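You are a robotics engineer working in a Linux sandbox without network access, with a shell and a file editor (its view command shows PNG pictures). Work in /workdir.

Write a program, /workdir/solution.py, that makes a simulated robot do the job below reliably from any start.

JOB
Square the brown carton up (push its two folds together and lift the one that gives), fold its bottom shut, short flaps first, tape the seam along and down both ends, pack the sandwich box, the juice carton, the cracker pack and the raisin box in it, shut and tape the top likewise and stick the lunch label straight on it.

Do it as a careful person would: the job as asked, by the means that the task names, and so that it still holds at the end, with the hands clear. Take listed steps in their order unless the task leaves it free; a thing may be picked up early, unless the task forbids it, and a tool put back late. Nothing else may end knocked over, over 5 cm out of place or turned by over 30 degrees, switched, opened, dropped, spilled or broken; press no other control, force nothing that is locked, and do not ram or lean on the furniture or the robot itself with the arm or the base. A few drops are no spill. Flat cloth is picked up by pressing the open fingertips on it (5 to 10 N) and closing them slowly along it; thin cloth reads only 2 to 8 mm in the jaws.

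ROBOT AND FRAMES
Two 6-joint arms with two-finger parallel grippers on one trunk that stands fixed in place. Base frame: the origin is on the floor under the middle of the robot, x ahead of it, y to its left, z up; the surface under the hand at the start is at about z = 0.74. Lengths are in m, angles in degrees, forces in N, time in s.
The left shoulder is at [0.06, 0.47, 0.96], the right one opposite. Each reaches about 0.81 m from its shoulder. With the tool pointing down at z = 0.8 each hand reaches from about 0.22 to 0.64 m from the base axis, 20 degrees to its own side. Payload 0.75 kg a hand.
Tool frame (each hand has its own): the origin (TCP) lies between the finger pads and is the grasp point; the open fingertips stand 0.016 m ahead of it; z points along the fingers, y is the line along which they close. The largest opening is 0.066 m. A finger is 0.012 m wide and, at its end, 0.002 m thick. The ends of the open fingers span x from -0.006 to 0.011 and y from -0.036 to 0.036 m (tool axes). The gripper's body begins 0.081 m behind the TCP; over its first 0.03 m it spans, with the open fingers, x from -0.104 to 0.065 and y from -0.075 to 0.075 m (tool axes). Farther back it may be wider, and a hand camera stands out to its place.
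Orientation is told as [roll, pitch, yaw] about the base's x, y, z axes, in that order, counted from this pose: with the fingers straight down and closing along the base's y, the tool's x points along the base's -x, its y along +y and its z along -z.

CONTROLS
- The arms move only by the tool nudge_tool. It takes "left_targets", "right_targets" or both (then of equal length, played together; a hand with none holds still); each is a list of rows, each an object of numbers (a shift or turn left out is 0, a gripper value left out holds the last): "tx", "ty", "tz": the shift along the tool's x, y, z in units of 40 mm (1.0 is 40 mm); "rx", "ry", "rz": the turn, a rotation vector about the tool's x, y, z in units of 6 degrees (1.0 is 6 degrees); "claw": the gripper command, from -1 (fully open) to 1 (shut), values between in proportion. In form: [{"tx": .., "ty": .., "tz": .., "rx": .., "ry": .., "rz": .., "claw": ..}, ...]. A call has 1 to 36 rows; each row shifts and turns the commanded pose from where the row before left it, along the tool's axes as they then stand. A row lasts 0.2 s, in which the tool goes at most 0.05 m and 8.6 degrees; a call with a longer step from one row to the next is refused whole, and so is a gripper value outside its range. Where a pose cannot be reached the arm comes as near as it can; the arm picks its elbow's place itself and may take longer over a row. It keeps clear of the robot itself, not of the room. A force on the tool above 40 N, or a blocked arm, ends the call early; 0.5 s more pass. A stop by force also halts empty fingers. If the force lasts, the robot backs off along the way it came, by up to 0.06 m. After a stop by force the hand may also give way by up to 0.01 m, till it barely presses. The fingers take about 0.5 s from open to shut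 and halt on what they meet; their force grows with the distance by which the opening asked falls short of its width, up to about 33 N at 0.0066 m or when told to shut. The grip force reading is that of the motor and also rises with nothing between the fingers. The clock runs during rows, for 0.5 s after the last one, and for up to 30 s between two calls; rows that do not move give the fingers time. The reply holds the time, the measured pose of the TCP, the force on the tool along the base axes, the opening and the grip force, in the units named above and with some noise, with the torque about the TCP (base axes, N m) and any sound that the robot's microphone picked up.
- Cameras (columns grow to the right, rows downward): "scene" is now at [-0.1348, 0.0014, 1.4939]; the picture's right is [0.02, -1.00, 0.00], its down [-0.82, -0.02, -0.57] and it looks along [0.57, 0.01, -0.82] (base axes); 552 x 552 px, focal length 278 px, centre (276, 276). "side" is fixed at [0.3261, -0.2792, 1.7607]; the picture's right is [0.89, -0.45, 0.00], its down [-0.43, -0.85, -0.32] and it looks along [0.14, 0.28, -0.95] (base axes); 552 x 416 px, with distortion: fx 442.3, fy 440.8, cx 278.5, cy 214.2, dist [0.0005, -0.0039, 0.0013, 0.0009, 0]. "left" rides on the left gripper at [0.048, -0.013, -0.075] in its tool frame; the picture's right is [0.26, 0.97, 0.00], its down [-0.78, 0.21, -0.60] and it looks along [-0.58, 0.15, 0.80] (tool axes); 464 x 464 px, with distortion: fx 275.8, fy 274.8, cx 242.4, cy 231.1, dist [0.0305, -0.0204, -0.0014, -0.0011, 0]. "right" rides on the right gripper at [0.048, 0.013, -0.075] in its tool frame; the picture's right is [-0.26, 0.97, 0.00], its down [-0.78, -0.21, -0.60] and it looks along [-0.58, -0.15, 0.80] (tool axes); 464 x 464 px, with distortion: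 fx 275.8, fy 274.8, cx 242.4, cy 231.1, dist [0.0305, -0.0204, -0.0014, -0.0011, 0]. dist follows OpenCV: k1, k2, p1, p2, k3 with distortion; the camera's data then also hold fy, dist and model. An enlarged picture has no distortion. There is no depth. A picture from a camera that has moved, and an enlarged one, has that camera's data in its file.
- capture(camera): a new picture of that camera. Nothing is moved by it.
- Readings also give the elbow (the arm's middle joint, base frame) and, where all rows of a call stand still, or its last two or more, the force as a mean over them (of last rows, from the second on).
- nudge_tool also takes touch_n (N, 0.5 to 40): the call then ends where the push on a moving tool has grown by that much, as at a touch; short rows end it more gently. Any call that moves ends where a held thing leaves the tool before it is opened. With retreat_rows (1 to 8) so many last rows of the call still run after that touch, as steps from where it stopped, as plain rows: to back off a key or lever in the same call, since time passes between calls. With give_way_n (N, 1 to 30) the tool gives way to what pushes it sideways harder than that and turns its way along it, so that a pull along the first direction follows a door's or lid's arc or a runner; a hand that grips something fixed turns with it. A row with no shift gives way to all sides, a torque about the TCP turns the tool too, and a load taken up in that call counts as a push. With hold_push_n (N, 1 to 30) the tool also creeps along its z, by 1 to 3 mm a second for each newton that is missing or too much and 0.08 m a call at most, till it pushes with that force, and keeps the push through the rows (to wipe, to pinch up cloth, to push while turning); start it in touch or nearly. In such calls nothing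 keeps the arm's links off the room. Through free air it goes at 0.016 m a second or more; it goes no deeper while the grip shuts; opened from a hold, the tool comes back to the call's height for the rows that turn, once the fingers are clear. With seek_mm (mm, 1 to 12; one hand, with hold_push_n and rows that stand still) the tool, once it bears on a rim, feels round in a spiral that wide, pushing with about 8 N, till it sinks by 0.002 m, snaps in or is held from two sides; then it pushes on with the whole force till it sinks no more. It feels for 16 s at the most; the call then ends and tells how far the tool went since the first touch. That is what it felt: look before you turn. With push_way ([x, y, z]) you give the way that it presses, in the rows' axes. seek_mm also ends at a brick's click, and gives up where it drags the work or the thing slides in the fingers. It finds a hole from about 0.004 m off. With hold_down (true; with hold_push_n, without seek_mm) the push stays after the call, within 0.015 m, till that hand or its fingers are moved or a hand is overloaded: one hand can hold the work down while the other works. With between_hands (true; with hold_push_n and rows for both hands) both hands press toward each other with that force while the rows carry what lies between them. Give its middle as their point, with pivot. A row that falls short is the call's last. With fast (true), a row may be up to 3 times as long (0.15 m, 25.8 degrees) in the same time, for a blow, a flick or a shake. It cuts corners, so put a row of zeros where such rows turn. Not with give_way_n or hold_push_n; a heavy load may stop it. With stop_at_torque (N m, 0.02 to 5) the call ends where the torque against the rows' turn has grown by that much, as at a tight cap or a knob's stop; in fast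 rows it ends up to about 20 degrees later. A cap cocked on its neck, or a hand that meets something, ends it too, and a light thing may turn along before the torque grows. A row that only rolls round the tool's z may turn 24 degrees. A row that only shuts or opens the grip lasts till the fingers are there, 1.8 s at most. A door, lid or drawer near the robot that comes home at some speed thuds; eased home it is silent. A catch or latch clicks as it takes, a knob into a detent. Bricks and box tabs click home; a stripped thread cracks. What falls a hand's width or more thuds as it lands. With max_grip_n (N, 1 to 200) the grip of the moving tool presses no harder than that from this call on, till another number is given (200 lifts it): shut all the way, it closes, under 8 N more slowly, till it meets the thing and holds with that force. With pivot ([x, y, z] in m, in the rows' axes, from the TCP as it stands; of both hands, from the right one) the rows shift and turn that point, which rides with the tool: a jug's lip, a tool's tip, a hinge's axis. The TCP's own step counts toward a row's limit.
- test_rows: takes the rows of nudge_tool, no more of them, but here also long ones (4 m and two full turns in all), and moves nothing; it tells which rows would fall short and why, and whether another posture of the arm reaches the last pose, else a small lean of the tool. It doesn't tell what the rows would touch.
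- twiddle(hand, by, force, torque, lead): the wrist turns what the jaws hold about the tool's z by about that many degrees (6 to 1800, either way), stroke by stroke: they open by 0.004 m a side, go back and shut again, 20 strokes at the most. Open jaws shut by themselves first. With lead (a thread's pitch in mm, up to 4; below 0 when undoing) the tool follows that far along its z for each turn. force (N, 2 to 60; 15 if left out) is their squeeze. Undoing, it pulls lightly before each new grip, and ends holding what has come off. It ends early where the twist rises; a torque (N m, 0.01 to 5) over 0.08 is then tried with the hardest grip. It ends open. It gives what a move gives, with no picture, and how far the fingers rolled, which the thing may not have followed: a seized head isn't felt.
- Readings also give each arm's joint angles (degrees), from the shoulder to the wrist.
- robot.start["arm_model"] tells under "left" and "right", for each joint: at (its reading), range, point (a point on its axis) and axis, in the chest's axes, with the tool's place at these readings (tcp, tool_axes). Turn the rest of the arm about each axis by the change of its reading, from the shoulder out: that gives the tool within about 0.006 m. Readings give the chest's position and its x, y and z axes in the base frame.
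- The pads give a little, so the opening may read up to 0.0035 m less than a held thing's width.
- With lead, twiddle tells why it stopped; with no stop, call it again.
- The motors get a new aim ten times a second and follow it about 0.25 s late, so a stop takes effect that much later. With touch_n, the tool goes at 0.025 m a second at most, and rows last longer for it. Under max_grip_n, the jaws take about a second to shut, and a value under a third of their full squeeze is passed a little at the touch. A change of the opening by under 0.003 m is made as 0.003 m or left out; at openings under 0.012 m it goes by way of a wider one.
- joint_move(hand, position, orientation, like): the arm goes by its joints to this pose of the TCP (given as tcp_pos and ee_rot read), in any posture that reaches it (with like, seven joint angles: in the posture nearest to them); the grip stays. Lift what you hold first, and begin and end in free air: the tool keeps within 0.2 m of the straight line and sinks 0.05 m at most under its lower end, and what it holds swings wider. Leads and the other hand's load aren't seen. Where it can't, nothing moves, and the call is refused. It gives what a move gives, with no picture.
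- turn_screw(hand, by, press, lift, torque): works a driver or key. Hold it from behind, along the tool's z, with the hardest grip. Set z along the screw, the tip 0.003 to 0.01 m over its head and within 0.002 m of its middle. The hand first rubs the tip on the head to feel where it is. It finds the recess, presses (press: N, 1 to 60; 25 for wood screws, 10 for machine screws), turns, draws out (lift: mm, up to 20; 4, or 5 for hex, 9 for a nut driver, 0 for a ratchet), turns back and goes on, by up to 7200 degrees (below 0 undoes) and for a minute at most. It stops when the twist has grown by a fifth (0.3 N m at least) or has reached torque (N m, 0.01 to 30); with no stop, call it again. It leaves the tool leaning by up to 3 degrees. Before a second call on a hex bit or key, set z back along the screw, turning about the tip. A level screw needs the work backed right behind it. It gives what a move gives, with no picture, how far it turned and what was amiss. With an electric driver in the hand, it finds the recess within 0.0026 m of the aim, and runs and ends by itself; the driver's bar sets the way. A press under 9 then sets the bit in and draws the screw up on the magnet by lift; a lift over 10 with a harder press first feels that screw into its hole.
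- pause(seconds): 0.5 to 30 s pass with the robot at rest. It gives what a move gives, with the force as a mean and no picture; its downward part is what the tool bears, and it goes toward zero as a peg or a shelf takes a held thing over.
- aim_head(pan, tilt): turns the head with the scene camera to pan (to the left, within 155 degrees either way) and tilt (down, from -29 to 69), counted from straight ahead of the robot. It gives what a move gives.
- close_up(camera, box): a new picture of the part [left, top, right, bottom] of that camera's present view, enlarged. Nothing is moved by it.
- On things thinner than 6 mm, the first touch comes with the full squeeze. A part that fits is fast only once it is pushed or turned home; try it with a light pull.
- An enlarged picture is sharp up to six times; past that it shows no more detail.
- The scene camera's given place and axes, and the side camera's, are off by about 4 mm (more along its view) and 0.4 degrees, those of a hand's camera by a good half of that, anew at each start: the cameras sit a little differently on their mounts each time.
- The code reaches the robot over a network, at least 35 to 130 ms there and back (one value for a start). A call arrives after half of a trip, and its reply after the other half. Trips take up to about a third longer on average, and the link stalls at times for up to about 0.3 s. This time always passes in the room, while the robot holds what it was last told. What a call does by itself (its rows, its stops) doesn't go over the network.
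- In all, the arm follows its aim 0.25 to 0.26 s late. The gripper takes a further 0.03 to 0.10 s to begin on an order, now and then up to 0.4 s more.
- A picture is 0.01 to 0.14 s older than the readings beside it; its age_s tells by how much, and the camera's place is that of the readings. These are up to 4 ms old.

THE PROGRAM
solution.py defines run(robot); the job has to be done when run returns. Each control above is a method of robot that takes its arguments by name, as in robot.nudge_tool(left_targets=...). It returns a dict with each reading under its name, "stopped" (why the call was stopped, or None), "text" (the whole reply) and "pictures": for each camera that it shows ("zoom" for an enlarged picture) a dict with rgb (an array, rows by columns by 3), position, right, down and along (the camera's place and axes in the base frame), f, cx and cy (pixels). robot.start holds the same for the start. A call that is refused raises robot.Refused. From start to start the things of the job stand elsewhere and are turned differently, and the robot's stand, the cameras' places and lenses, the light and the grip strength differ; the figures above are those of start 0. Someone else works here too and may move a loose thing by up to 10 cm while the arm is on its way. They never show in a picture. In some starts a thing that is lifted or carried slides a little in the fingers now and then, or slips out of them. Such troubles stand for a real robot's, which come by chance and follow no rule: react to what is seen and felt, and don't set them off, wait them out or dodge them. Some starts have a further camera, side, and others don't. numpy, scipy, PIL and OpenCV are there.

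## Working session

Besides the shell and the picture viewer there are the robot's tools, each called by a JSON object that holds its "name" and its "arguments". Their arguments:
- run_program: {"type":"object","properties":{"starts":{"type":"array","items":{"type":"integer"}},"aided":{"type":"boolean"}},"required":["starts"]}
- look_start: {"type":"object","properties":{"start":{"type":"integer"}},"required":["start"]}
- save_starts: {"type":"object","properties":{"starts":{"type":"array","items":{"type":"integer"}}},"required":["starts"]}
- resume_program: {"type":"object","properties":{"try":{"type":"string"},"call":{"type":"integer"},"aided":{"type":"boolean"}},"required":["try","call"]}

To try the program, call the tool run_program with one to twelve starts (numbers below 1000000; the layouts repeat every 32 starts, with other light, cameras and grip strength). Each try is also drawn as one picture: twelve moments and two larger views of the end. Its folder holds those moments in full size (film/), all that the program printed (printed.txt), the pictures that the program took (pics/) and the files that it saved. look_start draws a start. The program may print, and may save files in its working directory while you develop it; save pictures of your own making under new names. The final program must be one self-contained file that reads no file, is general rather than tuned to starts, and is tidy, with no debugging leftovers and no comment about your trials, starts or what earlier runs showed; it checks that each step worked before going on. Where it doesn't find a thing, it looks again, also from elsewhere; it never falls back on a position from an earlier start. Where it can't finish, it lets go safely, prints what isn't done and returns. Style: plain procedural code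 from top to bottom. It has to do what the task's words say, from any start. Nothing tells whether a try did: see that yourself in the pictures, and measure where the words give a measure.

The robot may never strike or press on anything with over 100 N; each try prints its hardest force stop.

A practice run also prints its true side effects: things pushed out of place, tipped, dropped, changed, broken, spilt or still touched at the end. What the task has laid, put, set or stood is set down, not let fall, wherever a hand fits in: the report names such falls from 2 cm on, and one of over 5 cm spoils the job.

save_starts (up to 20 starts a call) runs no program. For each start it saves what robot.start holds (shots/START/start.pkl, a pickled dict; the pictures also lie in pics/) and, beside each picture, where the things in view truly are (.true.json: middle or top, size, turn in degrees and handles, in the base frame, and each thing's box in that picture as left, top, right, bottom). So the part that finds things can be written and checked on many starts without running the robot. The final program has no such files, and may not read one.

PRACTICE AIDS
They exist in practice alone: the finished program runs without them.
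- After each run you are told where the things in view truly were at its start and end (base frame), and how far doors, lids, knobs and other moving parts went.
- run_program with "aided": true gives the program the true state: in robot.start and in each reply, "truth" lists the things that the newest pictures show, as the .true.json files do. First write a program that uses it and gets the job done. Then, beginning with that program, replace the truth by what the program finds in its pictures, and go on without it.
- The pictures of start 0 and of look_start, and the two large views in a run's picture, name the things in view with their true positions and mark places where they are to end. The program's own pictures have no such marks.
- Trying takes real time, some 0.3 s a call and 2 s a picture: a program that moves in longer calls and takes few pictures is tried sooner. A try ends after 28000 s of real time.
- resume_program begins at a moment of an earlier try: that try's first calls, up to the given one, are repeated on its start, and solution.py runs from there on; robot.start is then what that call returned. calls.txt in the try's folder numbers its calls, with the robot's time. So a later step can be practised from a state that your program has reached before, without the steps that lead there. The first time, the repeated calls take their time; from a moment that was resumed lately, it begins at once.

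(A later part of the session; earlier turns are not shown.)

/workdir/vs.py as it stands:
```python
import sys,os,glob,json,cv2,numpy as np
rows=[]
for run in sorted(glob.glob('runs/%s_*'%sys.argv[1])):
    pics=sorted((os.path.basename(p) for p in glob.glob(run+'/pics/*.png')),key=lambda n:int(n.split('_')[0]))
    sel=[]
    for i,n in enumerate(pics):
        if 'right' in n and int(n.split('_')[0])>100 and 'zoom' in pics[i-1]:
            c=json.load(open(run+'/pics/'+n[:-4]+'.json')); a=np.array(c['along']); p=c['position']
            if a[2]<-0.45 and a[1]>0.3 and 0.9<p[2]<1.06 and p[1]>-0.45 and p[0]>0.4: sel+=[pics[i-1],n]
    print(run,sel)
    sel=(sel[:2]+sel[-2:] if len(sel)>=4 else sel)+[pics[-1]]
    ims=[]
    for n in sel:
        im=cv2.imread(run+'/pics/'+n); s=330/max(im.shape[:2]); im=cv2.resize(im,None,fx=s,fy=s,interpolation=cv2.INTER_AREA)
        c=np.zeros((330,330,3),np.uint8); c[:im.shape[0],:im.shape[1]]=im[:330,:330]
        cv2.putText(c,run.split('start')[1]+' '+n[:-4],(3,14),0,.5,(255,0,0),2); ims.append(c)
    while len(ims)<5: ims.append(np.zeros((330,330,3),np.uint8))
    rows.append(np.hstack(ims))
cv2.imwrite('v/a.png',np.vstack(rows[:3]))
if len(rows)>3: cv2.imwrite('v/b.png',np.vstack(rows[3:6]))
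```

View /workdir/v/a.png

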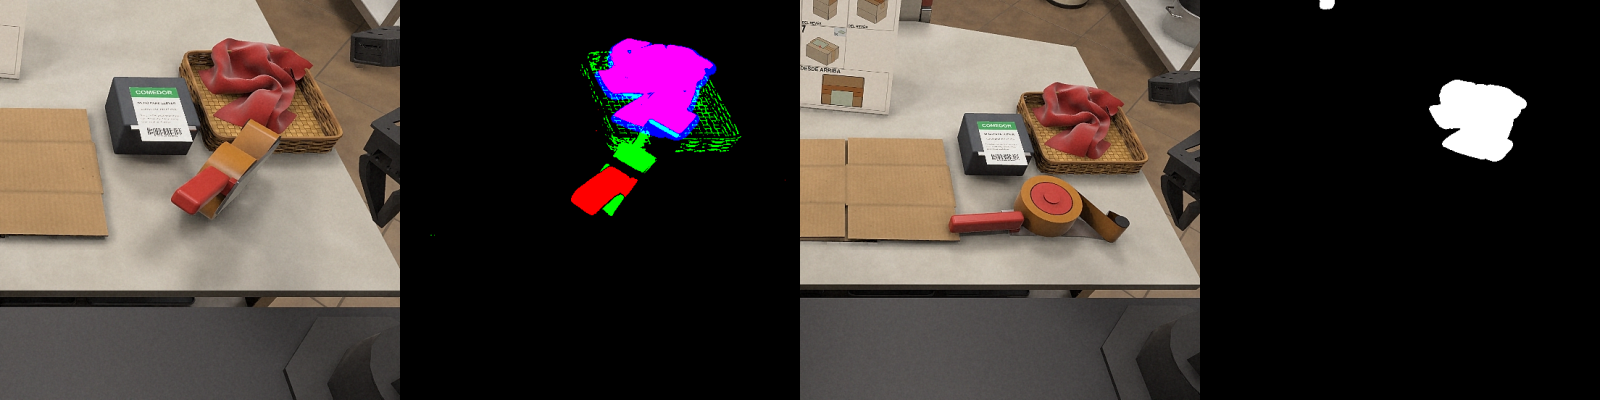

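```bash
cd /workdir && cp -r src old/src_ctx14a && python3 fin.py && cp solution.py old/final_3.py && grep -nE "\bTR\b|note\(|watch\(|wg\(|pickle|open\(|truth|TROUBLE|/workdir" solution.py; python3 -m pyflakes solution.py 2>/dev/null; diff old/final_2.py solution.py | grep -c '^[<>]'; cat src/50_shut.py src/60_pack.py
```

```text
unused top: ['run']
undefined in views_of {'product'}
undefined in drag_flat {'product'}
undefined in make_room {'product'}
undefined in gun_slide {'product'}
2356 lines; long: []
128


# ------------------------------------------------------------------ folding


def on_short_flap(carton, hand, angle, gap=0.0055):
    """The shut fingertips on the outside of this hand's short flap, folded so far."""
    s, lean = -SIDE[hand], np.interp(angle, (0, 90, 145), (35, 27, 18))
    point = vec(-0.105 * s, 0.006, SHORT_RIM + 0.0015) + ry(s * angle) @ vec(-gap * s, 0, 0.06)
    return compose(carton, tip_at(point, axes(vec(s * sind(lean), 0.08, -cosd(lean)), x=-Y)))


def creasing_ways(carton, most):
    return {h: [on_short_flap(carton, h, 0, 0.035)] + [on_short_flap(carton, h, a) for a in np.linspace(0, most, 5)] for h in HANDS}


def creasing_cost(carton, most):
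    """How hard it is to fold the short flaps here, and then to take the carton by its near flap."""
    return strains(creasing_ways(carton, most)) + strain("right", [compose(carton, NEAR_FLAP[1])])


def fold_short_flaps(stance):
    carton = see_standing(stance, -90)
    if min(S["flaps"][:2]) > 62:
        return True
    most = 130 if stance == "upright" else 140
    for h, way in creasing_ways(carton, most).items():
        approach(h, way, grip=0)
    confirm_carton()
    move(*[[on_short_flap(carton, h, a) for a in range(0, most + 1, 10)] for h in HANDS], speed=0.07)
    call("pause", seconds=13)
    watch("creasing")
    move(*[[on_short_flap(carton, h, a, 0.012) for a in range(most - 10, 40, -15)] for h in HANDS], speed=0.08)
    move(*[shifted(aim_of(h), 0.05 * Z + 0.03 * SIDE[h] * carton[1][:, 0]) for h in HANDS])
    S["flaps"][:2] = 78


def on_long_flap(carton, hand, angle):
    """The side of the shut fingers on the edge of this hand's long flap, folded so far."""
    s, lean = -SIDE[hand], np.interp(angle, (30, 70, 88), (91, 76, 66))
    R = axes(vec(0, -s * sind(lean), -cosd(lean)), x=s * Z)
    edge = vec(-0.02 * s, 0.075 * s, LONG_RIM) + rx(s * angle) @ vec(0, 0.004 * s, 0.076)
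    return compose(carton, (edge - R @ vec(-0.0096 * s, 0, 0.002), R))


def on_both_short_flaps(carton, height):
    return compose(carton, tip_at(vec(0, -0.015, LONG_RIM + height), axes(0.36 * Y - Z, x=Y - 0.17 * X)))


def across_seam(carton, along, across, height=0.0):
    """The left hand's shut fingers lying on the long flaps."""
    R = axes(heading(-72, 71), x=Z)
    return compose(carton, (vec(along, across, LONG_RIM + 0.003 + height) - R @ vec(-0.006, 0, 0.016), R))


def taping_cost(x, level):
    """How hard it is to fold the long flaps, to tape them and to do the next step with the carton here."""
    carton, held = lying(x, level), hanging()
    cost = cramped(x, 0.055) + strains({h: [on_long_flap(carton, h, a) for a in (0, 45, 88)] for h in HANDS})
    cost += strain("right", [compose(carton, NEAR_FLAP[0])]) + strain("right", [on_both_short_flaps(carton, z) for z in (0.1, 0)])
    cost += strain("left", [across_seam(carton, 0, -0.04, 0.06), across_seam(carton, 0, -0.032), across_seam(carton, 0.02, 0.045)])
    way = taping_way(carton, held)
    gun = np.vstack([placed(compose(pose, held), GUN_POINTS) for pose in way])
    cost += strain("right", way) + lack(gap_to(gun, BODY), 0.02) + crowding(gun, 0.02, ("carton", "gun", "gun handle"))
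    cost += lack(room_for_gun(gun_rest(), carton), 0.015)
    if level == ON_BOTTOM:
        return cost + strain("right", labelling_way(carton)[::5])
    return cost + strains({h: [compose(lying(x - (0, 0, 90), level), clamping(h, SECOND_ROLL, 0.015))] for h in HANDS})


def shift_carton(goal):
    """Slide the standing carton to this place: by an open flap, or else between both hands; tells whether there was room to."""
    frames = [standing(x) for x in bowed_way(S["carton"], goal, lambda x: cramped(x, 0.05) / 4)]
    if S["flaps"][2] < 15:
        way = min(([compose(frame, grasp) for frame in frames] for grasp in NEAR_FLAP), key=lambda way: strain("right", way))
        approach("right", [shifted(way[0], 0.07 * Z)] + way, grip=0.04)
        pinch_flap("right", way[0])
        go("right", way, spin=25)
        jaws("right", 0.03)
        step("right", 0.06 * Z)
    else:
        holds = [([(p, R @ rz(yaw)) for p, R in frames], (half, vec(0, aside, 0.015), 0, 20))
                 for yaw, half in ((0, END), (-90, FLANK)) for aside in (0, 0.03, -0.03)]
        hold = min(holds, key=lambda hold: strains(clamp_ways(*hold)))
        note("hold", strains(clamp_ways(*hold)))
        if strains(clamp_ways(*hold)) > 40:
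            return False
        carry_carton(*hold)
    note_carton(S["stance"], goal, S["skew"], S["flaps"])
    return True


def turn_for_taping(stance, slack=1.5):
    level = see_standing(stance, -60)[0][2]
    here = taping_cost(S["carton"], level)
    note("here", here)
    if here < slack:
        return True
    goal = best_place(lambda x: taping_cost(x, level), vec(max(TAPING_PLACE[0], S["edge"] + 0.06), *TAPING_PLACE[1:]), (0.02, 0.02, 6))
    if norm((S["carton"] - goal) * (1, 1, 0.0025)) < 0.012 or here < taping_cost(goal, level) + slack:
        return True
    return not shift_carton(goal)


def fold_long_flaps(stance):
    if not turn_for_taping(stance, 10):
        return False
    if min(S["flaps"][2:]) > 38:
        return True
    carton = standing()
    w, loose = carton[1][:, 1], max(S["flaps"][2:]) < 25
    left, right = ([on_long_flap(carton, h, max(a, first - 5)) for a in range(0, 89, 8)] for h, first in zip(HANDS, S["flaps"][:1:-1]))
    approach("left", [shifted(left[0], 0.03 * Z + 0.03 * w)] + left, grip=0)
    if loose:
        approach("right", [on_both_short_flaps(carton, z) for z in (0.1, 0)], grip=0.066)
        go("right", on_both_short_flaps(carton, 0.03))
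        confirm_carton()
        go("right", on_both_short_flaps(carton, -0.016), speed=0.04)
    go("left", shifted(left[0], 0.008 * Z), speed=0.06)
    go("left", left[:2], speed=0.04, push=-6 * Z - 1.5 * w)
    go("left", left[2:7], speed=0.05, push=-8 * Z)
    watch("48")
    if loose:
        go("right", [shifted(on_both_short_flaps(carton, z), -out * w) for z, out in ((0.04, 0.015), (0.11, 0.04))])
    go("left", left[7:], speed=0.04)
    approach("right", [shifted(right[0], 0.03 * Z - 0.03 * w)] + right, grip=0)
    go("right", shifted(right[0], 0.008 * Z), speed=0.06)
    go("right", right[:2], speed=0.04, push=-6 * Z + 1.5 * w)
    go("right", right[2:6], speed=0.05, push=-8 * Z)
    watch("40")
    go("left", [on_long_flap(carton, "left", a) for a in (75, 60, 45)], speed=0.05, push=0 * Z)
    step("left", 0.04 * Z + 0.03 * w)
    go("right", right[6:], speed=0.04)
    call("pause", seconds=6)
    go("right", [on_long_flap(carton, "right", a) for a in (75, 60, 45)], speed=0.05, push=0 * Z)
    step("right", 0.04 * Z - 0.05 * w)
    S["flaps"][:] = 88, 88, 52, 52


# ------------------------------------------------------------------ packing

# Per pack: its place along and across the carton and the height it rests at; how far from its middle it is held;
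# the lean of the fingers on it, and its own tilt lengthwise and sideways as it is set down.
STOWAGE = {"sandwich box": (0.056, -0.002, 0.008, 0.045, 20, 8, 20), "juice carton": (-0.056, -0.003, 0.008, 0.042, 24, 8, -20),
           "cracker pack": (0, -0.008, 0.008, 0.034, 24, 8, 0), "raisin box": (0, -0.03, 0.036, 0.017, 24, 4, 0)}


def pack_grasp(name, offset, lean, tilt=0):
    """The tool in the axes of a pack whose y runs along it."""
    height = max(0, PACKS[name][1][2] / 2 - 0.014)
    return tip_at(vec(0, -offset, height), ry(tilt) @ axes(-cosd(lean) * Z - sind(lean) * Y, x=Y))


def stowing_way(carton, name):
    along, across, rest, offset, lean, tilt, roll = STOWAGE[name]
    corners, way = (CORNERS - 0.5) * PACKS[name][1][[1, 0, 2]], []
    for out, leaned, height in ((0.5, 0.5, 0.198), (0.5, 0.5, rest + 0.1), (0.9, 1, rest + 0.04), (1, 1, rest + 0.012), (1, 1, rest)):
        R = ry(-roll * leaned) @ rx(-tilt)
        middle = vec(along * out, across, TABLE - ON_BOTTOM + height - (corners @ R[2]).min())
        way.append(compose(carton, compose((middle, R), pack_grasp(name, offset, lean))))
    return way


def easiest_grasp(name, pose, kinds=None):
    """The effort, and the tool in the pack's axes, of the best of these kinds of grasp, or of those fit for stowing it."""
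    def effort(grasp):
        tool = compose(pose, grasp)
        room = crowding(placed(tool, GRIPPER), 0.004, (name, "tray"))
        awkward = norm(rotvec(tool[1].T @ axes(0.4 * X - Z, x=-X))) / 100 + 8 * abs(grasp[1][2, 1])
        return strain("left", [shifted(tool, 0.06 * Z), tool], (*PACKS, "tray")) + room + awkward

    kinds = kinds or [(*STOWAGE[name][3:5], tilt) for tilt in ((0, -15, 15) if name == "raisin box" else (0,))]
    grasp = min((compose((0 * Z, rz(yaw)), pack_grasp(name, *kind)) for yaw in (90, -90) for kind in kinds), key=effort)
    return effort(grasp), grasp


def look_for_pack(name):
    """Look round the place where the pack was last seen, and only then farther afield."""
    last, middle = S["at"][name][0], vec(0.38, 0.2, TABLE)
    try:
        pose = seek(name, lambda cam: find_pack(cam, name, last, 0.03) or find_pack(cam, name, last, 0.14), "left", last, 0.2)
    except Trouble:
        pose = seek(name, lambda cam: find_pack(cam, name, middle, 0.34), "left", middle, 0.34)
    note_pack(name, pose)
    return pose


def take_pack(name, grasp):
    sides, pose = PACKS[name][1], S["at"][name]
    tool = compose(pose, grasp)
    approach("left", [shifted(tool, 0.06 * Z), tool], grip=0.066)
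    go("left", shifted(tool, 0.03 * Z), speed=0.07)
    cam = hand_picture("left")
    weights, solid = pack_weights(cam, name, pose[0]), block(0 * X, sides)
    near = settle(cam, [(weights, solid)], pose)
    note("pack", (near[0] - pose[0]) * 1000, numbers_of(near)[2] - numbers_of(pose)[2], share(cam, weights, placed(near, solid)))
    if norm(near[0] - pose[0]) > 0.025 or share(cam, weights, placed(near, solid)) < 0.25:
        raise Trouble(f"the {name} has been moved")
    tool = compose(near, grasp)
    go("left", shifted(tool, 0.025 * Z), grip=min(sides[1] + 0.018, 0.066), speed=0.05)
    go("left", tool, speed=0.06)
    width = jaws("left", 0, 4)
    note("width", width)
    if not sides[2] - 0.006 < width < sides[1] + 0.005:
        raise Trouble(f"the fingers have missed the {name}")
    take_up("left", name, placed(inverse(grasp), lattice(-sides / 2, sides / 2)))
    step("left", 0.03 * Z, speed=0.05)
    step("left", 0.05 * Z)


def bring_nearer(name):
    """Take a pack that lies awkwardly in whatever way is easiest, and set it down on a free place."""
    sides, offset = PACKS[name][1], STOWAGE[name][3]
    grasp = easiest_grasp(name, S["at"][name], [(s * offset / 2, lean) for s in (-1, 0, 1) for lean in (5, 20, 35, 50)])[1]

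    def cost(x):
        pose, ground = lying(x, TABLE + sides[2] / 2), footprint(x, sides[:2] / 2)
        room = crowding(ground, 0.02, (name,)) + lack(ground[:, 0].min() - S["edge"], 0.03) + lack(S["left edge"] - ground[:, 1].max(), 0)
        return 4 * room + strain("left", [compose(pose, grasp)], (name,)) + easiest_grasp(name, pose)[0]

    spots = [vec(x, y, yaw) for x in (0.3, 0.37, 0.44, 0.51) for y in (0.12, 0.2, 0.28, 0.36, 0.44) for yaw in range(0, 360, 45)]
    pose = lying(best_place(cost, min(spots, key=cost), (0.02, 0.02, 10)), TABLE + sides[2] / 2)
    take_pack(name, grasp)
    tool = compose(pose, grasp)
    approach("left", [shifted(tool, 0.07 * Z), tool])
    go("left", tool, speed=0.06)
    jaws("left", 0.066)
    let_go("left")
    note_pack(name, pose)
    step("left", 0.07 * Z)


def share_inside(cam, carton, name):
    """How much of the pack's colour shows in the open carton, against the size of the pack's top."""
    length, breadth, _ = PACKS[name][1]
    inside = placed(carton, block(-0.01 * Z, (0.2, 0.14, 0.06)))
    return under(cam, colour(cam, PACKS[name][0]), inside)[0] / under(cam, colour(cam, "red"), placed(carton, block(0 * Z, (breadth, length, 0))))[1]


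def pack(name):
    carton = see_standing("upright", 75)
    if S["holding"] != name:
        inside = share_inside(head_picture(carton[0], 0.16), carton, name)
        note("inside", name, inside)
        if inside > S["without"].setdefault(name, inside) + 0.1 and name not in S["things"]:
            return True
        effort, grasp = easiest_grasp(name, look_for_pack(name))
        note("grasps", effort)
        if effort > 20:
            return bring_nearer(name)
        take_pack(name, grasp)
    way = stowing_way(carton, name)
    approach("left", way)
    confirm_carton()
    go("left", way[1:3], speed=0.08)
    go("left", way[3:], speed=0.04)
    watch("stowed")
    st("left")
    jaws("left", width_of("left") + 0.01)
    let_go("left")
    go("left", [shifted(way[3], 0.01 * Z), way[2], way[1], shifted(way[1], 0.07 * Z)], speed=0.08)


# ---------------------------------------------------------------- labelling

LABEL_ACROSS = -0.02


def on_label(along, across, height, pitch):
    return tip_at(vec(along, across, height), axes(cosd(pitch) * X - sind(pitch) * Z, x=Y))


def labelling_way(carton):
    """The label's free end is set down first, and then the hand sinks till that end lies flat."""
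    stops = ((-0.016, 0.105, 33), (-0.016, 0.075, 33), (-0.022, 0.067, 34), (-0.03, 0.052, 35), (-0.036, 0.039, 36), (-0.038, 0.028, 36))
    return [compose(carton, on_label(along, LABEL_ACROSS, LID + height, pitch)) for along, height, pitch in stops]


def take_label():
    look_for_feeder()
    label = S["at"]["label"]
    a, grasp = label[1][:, 0], compose(label, on_label(-0.046, 0, 0, 33))
    approach("right", [shifted(grasp, 0.05 * Z - 0.03 * a), grasp], grip=0.036)
    go("right", shifted(grasp, 0.02 * Z - 0.03 * a), speed=0.06)
    cam = hand_picture("right")
    near = settle(cam, label_parts(cam), label)
    note("label", (near[0] - label[0]) * 1000, numbers_of(near)[2] - numbers_of(label)[2], share(cam, colour(cam, "green"), placed(near, LABEL_BAND)))
    if norm(near[0] - label[0]) > 0.02 or share(cam, colour(cam, "green"), placed(near, LABEL_BAND)) < 0.3:
        raise Trouble("the label has been moved")
    grasp = compose((near[0], label[1]), on_label(-0.046, 0, 0, 33))
    go("right", [shifted(grasp, -0.025 * a), grasp], speed=0.04)
    jaws("right", 0, 4)
    take_up("right", "label", lattice((-0.038, -0.06, 0.016), (0.038, 0.06, 0.12)))
    go("right", [shifted(grasp, 0.02 * Z), shifted(grasp, 0.05 * Z - 0.01 * a)], speed=0.03)
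    step("right", 0.09 * Z - 0.03 * a, speed=0.05)
    watch("peeled")


def lay_label(carton):
    """A left fingertip presses the middle of the free end on, so that the held end can be drawn off the finger."""
    u, way = carton[1][:, 0], labelling_way(carton)
    down = compose(carton, tip_at(vec(0.04, LABEL_ACROSS - 0.002, LID + 0.003), axes(heading(-85, 50), x=Z)))
    above = shifted(down, 0.04 * Z)
    approach("right", way)
    confirm_carton()
    go("right", way[1], speed=0.04)
    let_go("right")
    go("right", way[2:], speed=0.03)
    approach("left", [above, down], grip=0)
    go("left", down, speed=0.04)
    go("left", down, push=-8 * Z, least=3)
    watch("laid")
    jaws("right", 0.012)
    step("right", -0.03 * u - 0.008 * Z, speed=0.03)
    watch("laid")
    go("left", above, push=0 * Z)
    step("right", 0.05 * Z - 0.02 * u)


def rub_label(label):
    """Smooth the label down with the open fingertips, from its middle to either end."""
    for opening in (0.052, 0.018):
        for end in (-0.052, 0.052):
            way = [compose(label, tip_at(vec(along, 0, height), axes(sind(28) * X - cosd(28) * Z, x=-X)))
                   for along, height in ((0, 0.03), (0, 0.003), (end, 0.003), (end, 0.03))]
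            approach("right", way, grip=opening)
            go("right", way[1], speed=0.05)
            go("right", way[1], push=-8 * Z, least=2)
            go("right", way[2], speed=0.04)
            go("right", way[3], push=0 * Z)
    S["done"].append("rubbing")


def stick_label():
    carton = see_standing("upright", -60)
    top = carton[0] + LID * Z
    label = find_label(head_picture(top, 0.15), top, 0.12, S["carton"][2] + np.arange(-30, 31, 15))
    if label is None:
        if not turn_for_taping("upright", 10):
            return False
        if S["holding"] != "label":
            take_label()
        return lay_label(standing())
    note("label at", numbers_of(compose(inverse(carton), label)), lab())
    if "rubbing" not in S["done"]:
        return rub_label(label)
    if abs(numbers_of(compose(inverse(carton), label))[2]) > 6:
        S["doubts"].append("the label is not quite straight")
    return True
```

{"name": "run_program", "arguments": {"starts": [10016,11009,12002,13027,14020,15015]}}

```text
start 10016: the program ran to its end; ended at 1019 s after 534 calls; force stops 0; side effects: none; picture: runs/123_start10016/film.png
truly, at the start (base frame, m): sandwich box middle [0.504, 0.152, 0.764], turned -158.0 degrees; brown carton inside top [0.412, -0.07, 0.819], turned -106.0 degrees; juice carton middle [0.475, 0.225, 0.763], turned -158.0 degrees; cracker pack middle [0.448, 0.293, 0.758], turned -158.0 degrees; raisin box middle [0.422, 0.358, 0.755], turned -158.0 degrees; lunch label middle [0.543, -0.368, 0.815], turned -102.0 degrees; brown carton front bottom flap middle [0.37, -0.057, 0.742], turned to 0.0 degrees (shut 90.0, open 0.0); brown carton back bottom flap middle [0.328, -0.201, 0.751], turned to 0.0 degrees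 (shut 90.0, open 0.0); brown carton left bottom flap middle [0.382, -0.029, 0.749], turned to 0.0 degrees (shut 90.0, open 0.0); brown carton back wall middle [0.413, -0.226, 0.751], turned to 178.0 degrees (shut 90.0, open 0.0); brown carton left wall middle [0.463, -0.053, 0.749], turned to 2.0 degrees (shut 90.0, open 0.0); brown carton left top flap middle [0.545, -0.077, 0.749], turned to 0.0 degrees (shut 90.0, open 0.0); brown carton front top flap middle [0.54, -0.107, 0.742], turned to 0.0 degrees (shut 90.0, open 0.0); brown carton back top flap middle [0.498, -0.251, 0.751], turned to 0.0 degrees (shut 90.0, open 0.0); lunch tray middle [0.464, 0.253, 0.745], turned -158.0 degrees; label feeder middle [0.569, -0.374, 0.777], turned -102.0 degrees
truly, at the end (base frame, m): brown carton middle [0.409, 0.02, 0.792], turned -28.0 degrees; sandwich box middle [0.321, -0.011, 0.767], turned -121.0 degrees; brown carton inside top [0.373, -0.048, 0.748], turned -28.0 degrees; juice carton middle [0.431, -0.074, 0.766], turned -117.0 degrees; cracker pack middle [0.385, -0.034, 0.757], turned -116.0 degrees; raisin box middle [0.392, -0.018, 0.782], turned -118.0 degrees; lunch label middle [0.371, -0.068, 0.845], turned -117.0 degrees; red tape gun middle [0.357, -0.426, 0.769], turned -80.0 degrees; brown carton back wall middle [0.343, -0.119, 0.792], turned to 92.6 degrees (shut 90.0, open 0.0); brown carton back top flap middle [0.361, -0.085, 0.843], turned to 90.2 degrees (shut 90.0, open 0.0); lunch tray middle [0.464, 0.253, 0.745], turned -158.0 degrees
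truly, parts that move: brown carton front bottom flap turns from 90 (shut) to 0 (open) degrees: 0 at the start, -1.5 to 90.3 on the way, 90 at the end; brown carton back bottom flap turns from 90 (shut) to 0 (open) degrees: 0 at the start, -1.2 to 90.4 on the way, 90 at the end; brown carton left bottom flap turns from 90 (shut) to 0 (open) degrees: 0 at the start, 0 to 135.6 on the way, 89.7 at the end; brown carton back wall turns from 90 (shut) to 0 (open) degrees: 178 at the start, 45 to 178 on the way, 92.6 at the end; brown carton left wall turns from 90 (shut) to 0 (open) degrees: 2 at the start, 2 to 135 on the way, 87.4 at the end; brown carton left top flap turns from 90 (shut) to 0 (open) degrees: 0 at the start, 0 to 123.8 on the way, 89.9 at the end; brown carton front top flap turns from 90 (shut) to 0 (open) degrees: 0 at the start, -0.4 to 90.3 on the way, 90.2 at the end; brown carton back top flap turns from 90 (shut) to 0 (open) degrees: 0 at the start, -2.1 to 90.3 on the way, 90.2 at the end
The carton is packed, taped and labelled.

start 11009: the program ran to its end; ended at 1005 s after 517 calls; force stops 0; side effects: none; picture: runs/123_start11009/film.png
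truly, at the start (base frame, m): brown carton middle [0.397, 0.088, 0.742], turned -73.0 degrees; sandwich box middle [0.479, 0.525, 0.764], turned -38.0 degrees; brown carton inside top [0.354, 0.075, 0.818], turned -73.0 degrees; juice carton middle [0.431, 0.464, 0.763], turned -38.0 degrees; cracker pack middle [0.385, 0.406, 0.758], turned -38.0 degrees; raisin box middle [0.342, 0.351, 0.755], turned -38.0 degrees; lunch label middle [0.447, -0.247, 0.815], turned -95.0 degrees; brown carton front bottom flap middle [0.312, 0.061, 0.742], turned to 0.0 degrees (shut 90.0, open 0.0); brown carton left bottom flap middle [0.307, 0.091, 0.748], turned to 0.0 degrees (shut 90.0, open 0.0); brown carton back bottom flap middle [0.357, -0.082, 0.751], turned to 0.0 degrees (shut 90.0, open 0.0); brown carton left wall middle [0.388, 0.117, 0.748], turned to 2.0 degrees (shut 90.0, open 0.0); brown carton back wall middle [0.442, -0.055, 0.751], turned to 178.0 degrees (shut 90.0, open 0.0); lunch tray middle [0.412, 0.44, 0.745], turned -38.0 degrees; brown carton left top flap middle [0.469, 0.142, 0.748], turned to 0.0 degrees (shut 90.0, open 0.0); brown carton front top flap middle [0.481, 0.115, 0.742], turned to 0.0 degrees (shut 90.0, open 0.0); brown carton back top flap middle [0.526, -0.028, 0.751], turned to 0.0 degrees (shut 90.0, open 0.0)
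truly, at the end (base frame, m): brown carton middle [0.385, 0.027, 0.792], turned -30.0 degrees; sandwich box middle [0.294, -0.008, 0.767], turned 58.0 degrees; juice carton middle [0.405, -0.066, 0.766], turned 60.0 degrees; cracker pack middle [0.355, -0.037, 0.757], turned -119.0 degrees; raisin box middle [0.366, -0.011, 0.782], turned 61.0 degrees; lunch label middle [0.34, -0.059, 0.845], turned -119.0 degrees; red tape gun middle [0.294, -0.3, 0.769], turned -93.0 degrees; lunch tray middle [0.412, 0.44, 0.745], turned -38.0 degrees; brown carton back wall middle [0.315, -0.11, 0.792], turned to 92.2 degrees (shut 90.0, open 0.0); label feeder middle [0.473, -0.249, 0.777], turned -95.0 degrees; brown carton back top flap middle [0.333, -0.076, 0.843], turned to 90.2 degrees (shut 90.0, open 0.0)
truly, parts that move: brown carton front bottom flap turns from 90 (shut) to 0 (open) degrees: 0 at the start, -1.3 to 90.3 on the way, 90 at the end; brown carton left bottom flap turns from 90 (shut) to 0 (open) degrees: 0 at the start, 0 to 134.3 on the way, 89.7 at the end; brown carton back bottom flap turns from 90 (shut) to 0 (open) degrees: 0 at the start, 0 to 90.4 on the way, 90 at the end; brown carton left wall turns from 90 (shut) to 0 (open) degrees: 2 at the start, 2 to 135 on the way, 87.8 at the end; brown carton back wall turns from 90 (shut) to 0 (open) degrees: 178 at the start, 45 to 178 on the way, 92.2 at the end; brown carton left top flap turns from 90 (shut) to 0 (open) degrees: 0 at the start, 0 to 121.6 on the way, 89.9 at the end; brown carton front top flap turns from 90 (shut) to 0 (open) degrees: 0 at the start, -0.5 to 90.3 on the way, 90.2 at the end; brown carton back top flap turns from 90 (shut) to 0 (open) degrees: 0 at the start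, -3.2 to 90.3 on the way, 90.2 at the end
The carton is packed, taped and labelled.

start 12002: the program ran to its end; ended at 1058 s after 544 calls; force stops 0; side effects: none; picture: runs/123_start12002/film.png
truly, at the start (base frame, m): sandwich box middle [0.466, 0.275, 0.764], turned -91.0 degrees; brown carton inside top [0.271, 0.024, 0.818], turned -100.0 degrees; juice carton middle [0.388, 0.276, 0.763], turned -91.0 degrees; cracker pack middle [0.315, 0.277, 0.758], turned -91.0 degrees; raisin box middle [0.245, 0.278, 0.755], turned -91.0 degrees; lunch label middle [0.412, -0.322, 0.815], turned -87.0 degrees; lunch tray middle [0.358, 0.277, 0.745], turned -91.0 degrees; brown carton back wall middle [0.288, -0.132, 0.751], turned to 178.0 degrees (shut 90.0, open 0.0); brown carton left wall middle [0.32, 0.046, 0.748], turned to 2.0 degrees (shut 90.0, open 0.0); brown carton left bottom flap middle [0.236, 0.061, 0.748], turned to 0.0 degrees (shut 90.0, open 0.0); brown carton back bottom flap middle [0.2, -0.116, 0.751], turned to 0.0 degrees (shut 90.0, open 0.0); brown carton front bottom flap middle [0.227, 0.032, 0.742], turned to 0.0 degrees (shut 90.0, open 0.0); brown carton left top flap middle [0.403, 0.031, 0.748], turned to 0.0 degrees (shut 90.0, open 0.0); brown carton back top flap middle [0.375, -0.147, 0.751], turned to 0.0 degrees (shut 90.0, open 0.0); brown carton front top flap middle [0.402, 0.0, 0.742], turned to 0.0 degrees (shut 90.0, open 0.0); teal t-shirt middle [0.658, 0.409, 0.788], its own corners (two of the hem, then the upper outer ends) [[0.666, 0.315, 0.748], [0.639, 0.419, 0.746], [0.787, 0.328, 0.756], [0.598, 0.34, 0.745]], the middle of its top edge [0.69, 0.519, 0.749], 12% lying open
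truly, at the end (base frame, m): brown carton middle [0.385, -0.011, 0.792], turned -31.0 degrees; sandwich box middle [0.293, -0.041, 0.767], turned 60.0 degrees; juice carton middle [0.402, -0.103, 0.766], turned -121.0 degrees; cracker pack middle [0.353, -0.069, 0.757], turned -120.0 degrees; raisin box middle [0.364, -0.048, 0.782], turned 58.0 degrees; lunch label middle [0.344, -0.098, 0.845], turned -121.0 degrees; red tape gun middle [0.297, -0.411, 0.769], turned -83.0 degrees; lunch tray middle [0.358, 0.277, 0.745], turned -91.0 degrees; label feeder middle [0.438, -0.321, 0.777], turned -87.0 degrees; brown carton back wall middle [0.311, -0.146, 0.792], turned to 92.4 degrees (shut 90.0, open 0.0); brown carton back top flap middle [0.33, -0.113, 0.843], turned to 90.1 degrees (shut 90.0, open 0.0); brown carton right top flap middle [0.406, -0.115, 0.839], turned to 89.9 degrees (shut 90.0, open 0.0)
truly, parts that move: brown carton back wall turns from 90 (shut) to 0 (open) degrees: 178 at the start, 45 to 178 on the way, 92.4 at the end; brown carton left wall turns from 90 (shut) to 0 (open) degrees: 2 at the start, 2 to 135 on the way, 87.6 at the end; brown carton left bottom flap turns from 90 (shut) to 0 (open) degrees: 0 at the start, 0 to 131.6 on the way, 89.7 at the end; brown carton back bottom flap turns from 90 (shut) to 0 (open) degrees: 0 at the start, 0 to 90.3 on the way, 90 at the end; brown carton front bottom flap turns from 90 (shut) to 0 (open) degrees: 0 at the start, -1.4 to 90.3 on the way, 90 at the end; brown carton left top flap turns from 90 (shut) to 0 (open) degrees: 0 at the start, 0 to 123 on the way, 89.9 at the end; brown carton back top flap turns from 90 (shut) to 0 (open) degrees: 0 at the start, -1.4 to 90.3 on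 the way, 90.1 at the end; brown carton front top flap turns from 90 (shut) to 0 (open) degrees: 0 at the start, 0 to 90.3 on the way, 90.2 at the end
The carton is packed, taped and labelled.

start 13027: the program ran to its end; ended at 1031 s after 530 calls; force stops 0; side effects: none; picture: runs/123_start13027/film.png
truly, at the start (base frame, m): brown carton middle [0.389, 0.138, 0.742], turned -83.0 degrees; sandwich box middle [0.406, 0.537, 0.764], turned -27.0 degrees; brown carton inside top [0.345, 0.132, 0.818], turned -83.0 degrees; juice carton middle [0.371, 0.467, 0.763], turned -27.0 degrees; cracker pack middle [0.338, 0.402, 0.758], turned -27.0 degrees; raisin box middle [0.307, 0.339, 0.755], turned -27.0 degrees; lunch label middle [0.444, -0.21, 0.815], turned -109.0 degrees; brown carton back bottom flap middle [0.319, -0.022, 0.751], turned to 0.0 degrees (shut 90.0, open 0.0); brown carton front bottom flap middle [0.301, 0.127, 0.742], turned to 0.0 degrees (shut 90.0, open 0.0); brown carton back wall middle [0.407, -0.011, 0.751], turned to 178.0 degrees (shut 90.0, open 0.0); brown carton left bottom flap middle [0.301, 0.158, 0.748], turned to 0.0 degrees (shut 90.0, open 0.0); brown carton left wall middle [0.386, 0.168, 0.748], turned to 2.0 degrees (shut 90.0, open 0.0); lunch tray middle [0.357, 0.44, 0.745], turned -27.0 degrees; brown carton back top flap middle [0.495, -0.001, 0.751], turned to 0.0 degrees (shut 90.0, open 0.0); brown carton front top flap middle [0.477, 0.148, 0.742], turned to 0.0 degrees (shut 90.0, open 0.0); brown carton left top flap middle [0.47, 0.178, 0.748], turned to 0.0 degrees (shut 90.0, open 0.0)
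truly, at the end (base frame, m): brown carton middle [0.37, 0.037, 0.792], turned -28.0 degrees; sandwich box middle [0.284, 0.001, 0.767], turned 61.0 degrees; juice carton middle [0.393, -0.055, 0.766], turned -118.0 degrees; cracker pack middle [0.347, -0.017, 0.757], turned -120.0 degrees; raisin box middle [0.353, -0.001, 0.782], turned 62.0 degrees; lunch label middle [0.329, -0.051, 0.845], turned -117.0 degrees; red tape gun middle [0.28, -0.298, 0.769], turned -93.0 degrees; lunch tray middle [0.357, 0.44, 0.745], turned -27.0 degrees; cane basket middle [0.495, -0.478, 0.76], turned -90.0 degrees; brown carton back wall middle [0.305, -0.102, 0.792], turned to 92.6 degrees (shut 90.0, open 0.0); brown carton back top flap middle [0.323, -0.068, 0.843], turned to 90.2 degrees (shut 90.0, open 0.0); red napkin middle [0.523, -0.495, 0.765], its own corners [[0.47, -0.403, 0.746], [0.47, -0.548, 0.747], [0.55, -0.587, 0.789], [0.584, -0.407, 0.746]], 35% lying open; label feeder middle [0.469, -0.218, 0.777], turned -109.0 degrees
truly, parts that move: brown carton back bottom flap turns from 90 (shut) to 0 (open) degrees: 0 at the start, -0.7 to 90.4 on the way, 90 at the end; brown carton front bottom flap turns from 90 (shut) to 0 (open) degrees: 0 at the start, -1.6 to 90.3 on the way, 90 at the end; brown carton back wall turns from 90 (shut) to 0 (open) degrees: 178 at the start, 45 to 178 on the way, 92.6 at the end; brown carton left bottom flap turns from 90 (shut) to 0 (open) degrees: 0 at the start, 0 to 131.7 on the way, 89.7 at the end; brown carton left wall turns from 90 (shut) to 0 (open) degrees: 2 at the start, 2 to 135 on the way, 87.4 at the end; brown carton back top flap turns from 90 (shut) to 0 (open) degrees: 0 at the start, -1.5 to 90.3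 on the way, 90.2 at the end; brown carton front top flap turns from 90 (shut) to 0 (open) degrees: 0 at the start, -0.7 to 90.3 on the way, 90.2 at the end; brown carton left top flap turns from 90 (shut) to 0 (open) degrees: 0 at the start, 0 to 121.7 on the way, 89.9 at the end
The carton is packed, taped and labelled.

start 14020: the program ran to its end; ended at 1043 s after 528 calls; force stops 0; side effects: none; picture: runs/123_start14020/film.png
truly, at the start (base frame, m): brown carton middle [0.454, 0.088, 0.742], turned -88.0 degrees; sandwich box middle [0.513, 0.387, 0.764], turned -86.0 degrees; brown carton inside top [0.409, 0.086, 0.819], turned -88.0 degrees; juice carton middle [0.435, 0.382, 0.763], turned -86.0 degrees; cracker pack middle [0.362, 0.378, 0.758], turned -86.0 degrees; raisin box middle [0.292, 0.373, 0.755], turned -86.0 degrees; lunch label middle [0.497, -0.257, 0.815], turned -59.0 degrees; lunch tray middle [0.405, 0.38, 0.745], turned -86.0 degrees; brown carton back bottom flap middle [0.37, -0.065, 0.751], turned to 0.4 degrees (shut 90.0, open 0.0); brown carton front bottom flap middle [0.365, 0.085, 0.742], turned to 0.0 degrees (shut 90.0, open 0.0); brown carton left bottom flap middle [0.368, 0.115, 0.748], turned to 0.0 degrees (shut 90.0, open 0.0); brown carton back wall middle [0.459, -0.062, 0.751], turned to 178.0 degrees (shut 90.0, open 0.0); teal t-shirt middle [0.708, 0.509, 0.788], its own corners (two of the hem, then the upper outer ends) [[0.716, 0.415, 0.748], [0.689, 0.519, 0.746], [0.837, 0.428, 0.756], [0.648, 0.44, 0.745]], the middle of its top edge [0.74, 0.619, 0.749], 12% lying open; brown carton left wall middle [0.453, 0.118, 0.748], turned to 2.0 degrees (shut 90.0, open 0.0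); brown carton left top flap middle [0.538, 0.121, 0.748], turned to 0.0 degrees (shut 90.0, open 0.0); brown carton back top flap middle [0.548, -0.059, 0.751], turned to 0.0 degrees (shut 90.0, open 0.0)
truly, at the end (base frame, m): brown carton middle [0.394, 0.015, 0.792], turned -27.0 degrees; sandwich box middle [0.301, -0.021, 0.767], turned 64.0 degrees; juice carton middle [0.418, -0.075, 0.766], turned 61.0 degrees; cracker pack middle [0.365, -0.042, 0.757], turned 60.0 degrees; raisin box middle [0.373, -0.025, 0.782], turned 59.0 degrees; lunch label middle [0.362, -0.073, 0.845], turned -116.0 degrees; red tape gun middle [0.307, -0.323, 0.769], turned -92.0 degrees; lunch tray middle [0.405, 0.38, 0.745], turned -86.0 degrees; brown carton back wall middle [0.328, -0.124, 0.792], turned to 91.4 degrees (shut 90.0, open 0.0); brown carton back top flap middle [0.345, -0.09, 0.843], turned to 90.2 degrees (shut 90.0, open 0.0)
truly, parts that move: brown carton back bottom flap turns from 90 (shut) to 0 (open) degrees: 0.4 at the start, 0.4 to 90.4 on the way, 90 at the end; brown carton front bottom flap turns from 90 (shut) to 0 (open) degrees: 0 at the start, -1.4 to 90.3 on the way, 90 at the end; brown carton left bottom flap turns from 90 (shut) to 0 (open) degrees: 0 at the start, 0 to 131.1 on the way, 89.7 at the end; brown carton back wall turns from 90 (shut) to 0 (open) degrees: 178 at the start, 45 to 178 on the way, 91.4 at the end; brown carton left wall turns from 90 (shut) to 0 (open) degrees: 2 at the start, 2 to 135 on the way, 88.6 at the end; brown carton left top flap turns from 90 (shut) to 0 (open) degrees: 0 at the start, 0 to 125.3 on the way, 89.9 at the end; brown carton back top flap turns from 90 (shut) to 0 (open) degrees: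 0 at the start, -1.6 to 90.3 on the way, 90.2 at the end; brown carton front top flap turns from 90 (shut) to 0 (open) degrees: 0 at the start, -0.5 to 90.3 on the way, 90.2 at the end
The carton is packed, taped and labelled.

start 15015: the program ran to its end; ended at 1139 s after 613 calls; force stops 0; side effects: none; picture: runs/123_start15015/film.png
truly, at the start (base frame, m): brown carton middle [0.394, -0.022, 0.742], turned -67.0 degrees; sandwich box middle [0.474, 0.171, 0.764], turned -177.0 degrees; brown carton inside top [0.353, -0.039, 0.818], turned -67.0 degrees; juice carton middle [0.47, 0.249, 0.763], turned -177.0 degrees; cracker pack middle [0.466, 0.321, 0.758], turned -177.0 degrees; raisin box middle [0.463, 0.391, 0.755], turned -177.0 degrees; lunch label middle [0.47, -0.383, 0.815], turned -74.0 degrees; brown carton front bottom flap middle [0.312, -0.056, 0.742], turned to 0.0 degrees (shut 90.0, open 0.0); brown carton left bottom flap middle [0.304, -0.027, 0.748], turned to 0.0 degrees (shut 90.0, open 0.0); brown carton back bottom flap middle [0.371, -0.195, 0.751], turned to 0.0 degrees (shut 90.0, open 0.0); brown carton left wall middle [0.382, 0.006, 0.748], turned to 2.0 degrees (shut 90.0, open 0.0); brown carton back wall middle [0.453, -0.16, 0.751], turned to 178.0 degrees (shut 90.0, open 0.0); brown carton left top flap middle [0.461, 0.039, 0.748], turned to 0.0 degrees (shut 90.0, open 0.0); brown carton front top flap middle [0.476, 0.013, 0.742], turned to 0.0 degrees (shut 90.0, open 0.0); brown carton back top flap middle [0.534, -0.125, 0.751], turned to 0.0 degrees (shut 90.0, open 0.0); lunch tray middle [0.469, 0.279, 0.745], turned -177.0 degrees
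truly, at the end (base frame, m): brown carton middle [0.393, 0.017, 0.792], turned -27.0 degrees; sandwich box middle [0.305, -0.018, 0.767], turned -118.0 degrees; brown carton inside top [0.358, -0.052, 0.748], turned -27.0 degrees; juice carton middle [0.417, -0.076, 0.766], turned -118.0 degrees; cracker pack middle [0.367, -0.042, 0.757], turned -117.0 degrees; raisin box middle [0.377, -0.023, 0.782], turned -116.0 degrees; lunch label middle [0.357, -0.072, 0.845], turned -116.0 degrees; red tape gun middle [0.294, -0.448, 0.769], turned -93.0 degrees; label feeder middle [0.495, -0.376, 0.777], turned -74.0 degrees; brown carton back wall middle [0.33, -0.124, 0.792], turned to 92.6 degrees (shut 90.0, open 0.0); brown carton back top flap middle [0.347, -0.089, 0.843], turned to 90.2 degrees (shut 90.0, open 0.0); lunch tray middle [0.469, 0.279, 0.745], turned -177.0 degrees
truly, parts that move: brown carton front bottom flap turns from 90 (shut) to 0 (open) degrees: 0 at the start, -1.3 to 90.3 on the way, 90 at the end; brown carton left bottom flap turns from 90 (shut) to 0 (open) degrees: 0 at the start, 0 to 134.1 on the way, 89.7 at the end; brown carton back bottom flap turns from 90 (shut) to 0 (open) degrees: 0 at the start, 0 to 90.4 on the way, 90 at the end; brown carton left wall turns from 90 (shut) to 0 (open) degrees: 2 at the start, 2 to 135 on the way, 87.4 at the end; brown carton back wall turns from 90 (shut) to 0 (open) degrees: 178 at the start, 45 to 178 on the way, 92.6 at the end; brown carton left top flap turns from 90 (shut) to 0 (open) degrees: 0 at the start, 0 to 124.3 on the way, 89.9 at the end; brown carton front top flap turns from 90 (shut) to 0 (open) degrees: 0 at the start, -0.1 to 90.4 on the way, 90.2 at the end; brown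 carton back top flap turns from 90 (shut) to 0 (open) degrees: 0 at the start, -1.4 to 90.3 on the way, 90.2 at the end
The carton is packed, taped and labelled.
```

```bash
cd /workdir && python3 vs.py 123
```

```text
runs/123_start10016 ['289_zoom.png', '292_right.png', '530_zoom.png', '532_right.png']
runs/123_start11009 ['275_zoom.png', '277_right.png', '513_zoom.png', '515_right.png']
runs/123_start12002 ['299_zoom.png', '301_right.png', '537_zoom.png', '539_right.png']
runs/123_start13027 ['276_zoom.png', '279_right.png', '527_zoom.png', '529_right.png']
runs/123_start14020 ['289_zoom.png', '291_right.png', '523_zoom.png', '525_right.png']
runs/123_start15015 ['289_zoom.png', '291_right.png', '367_zoom.png', '369_right.png', '609_zoom.png', '611_right.png']
```

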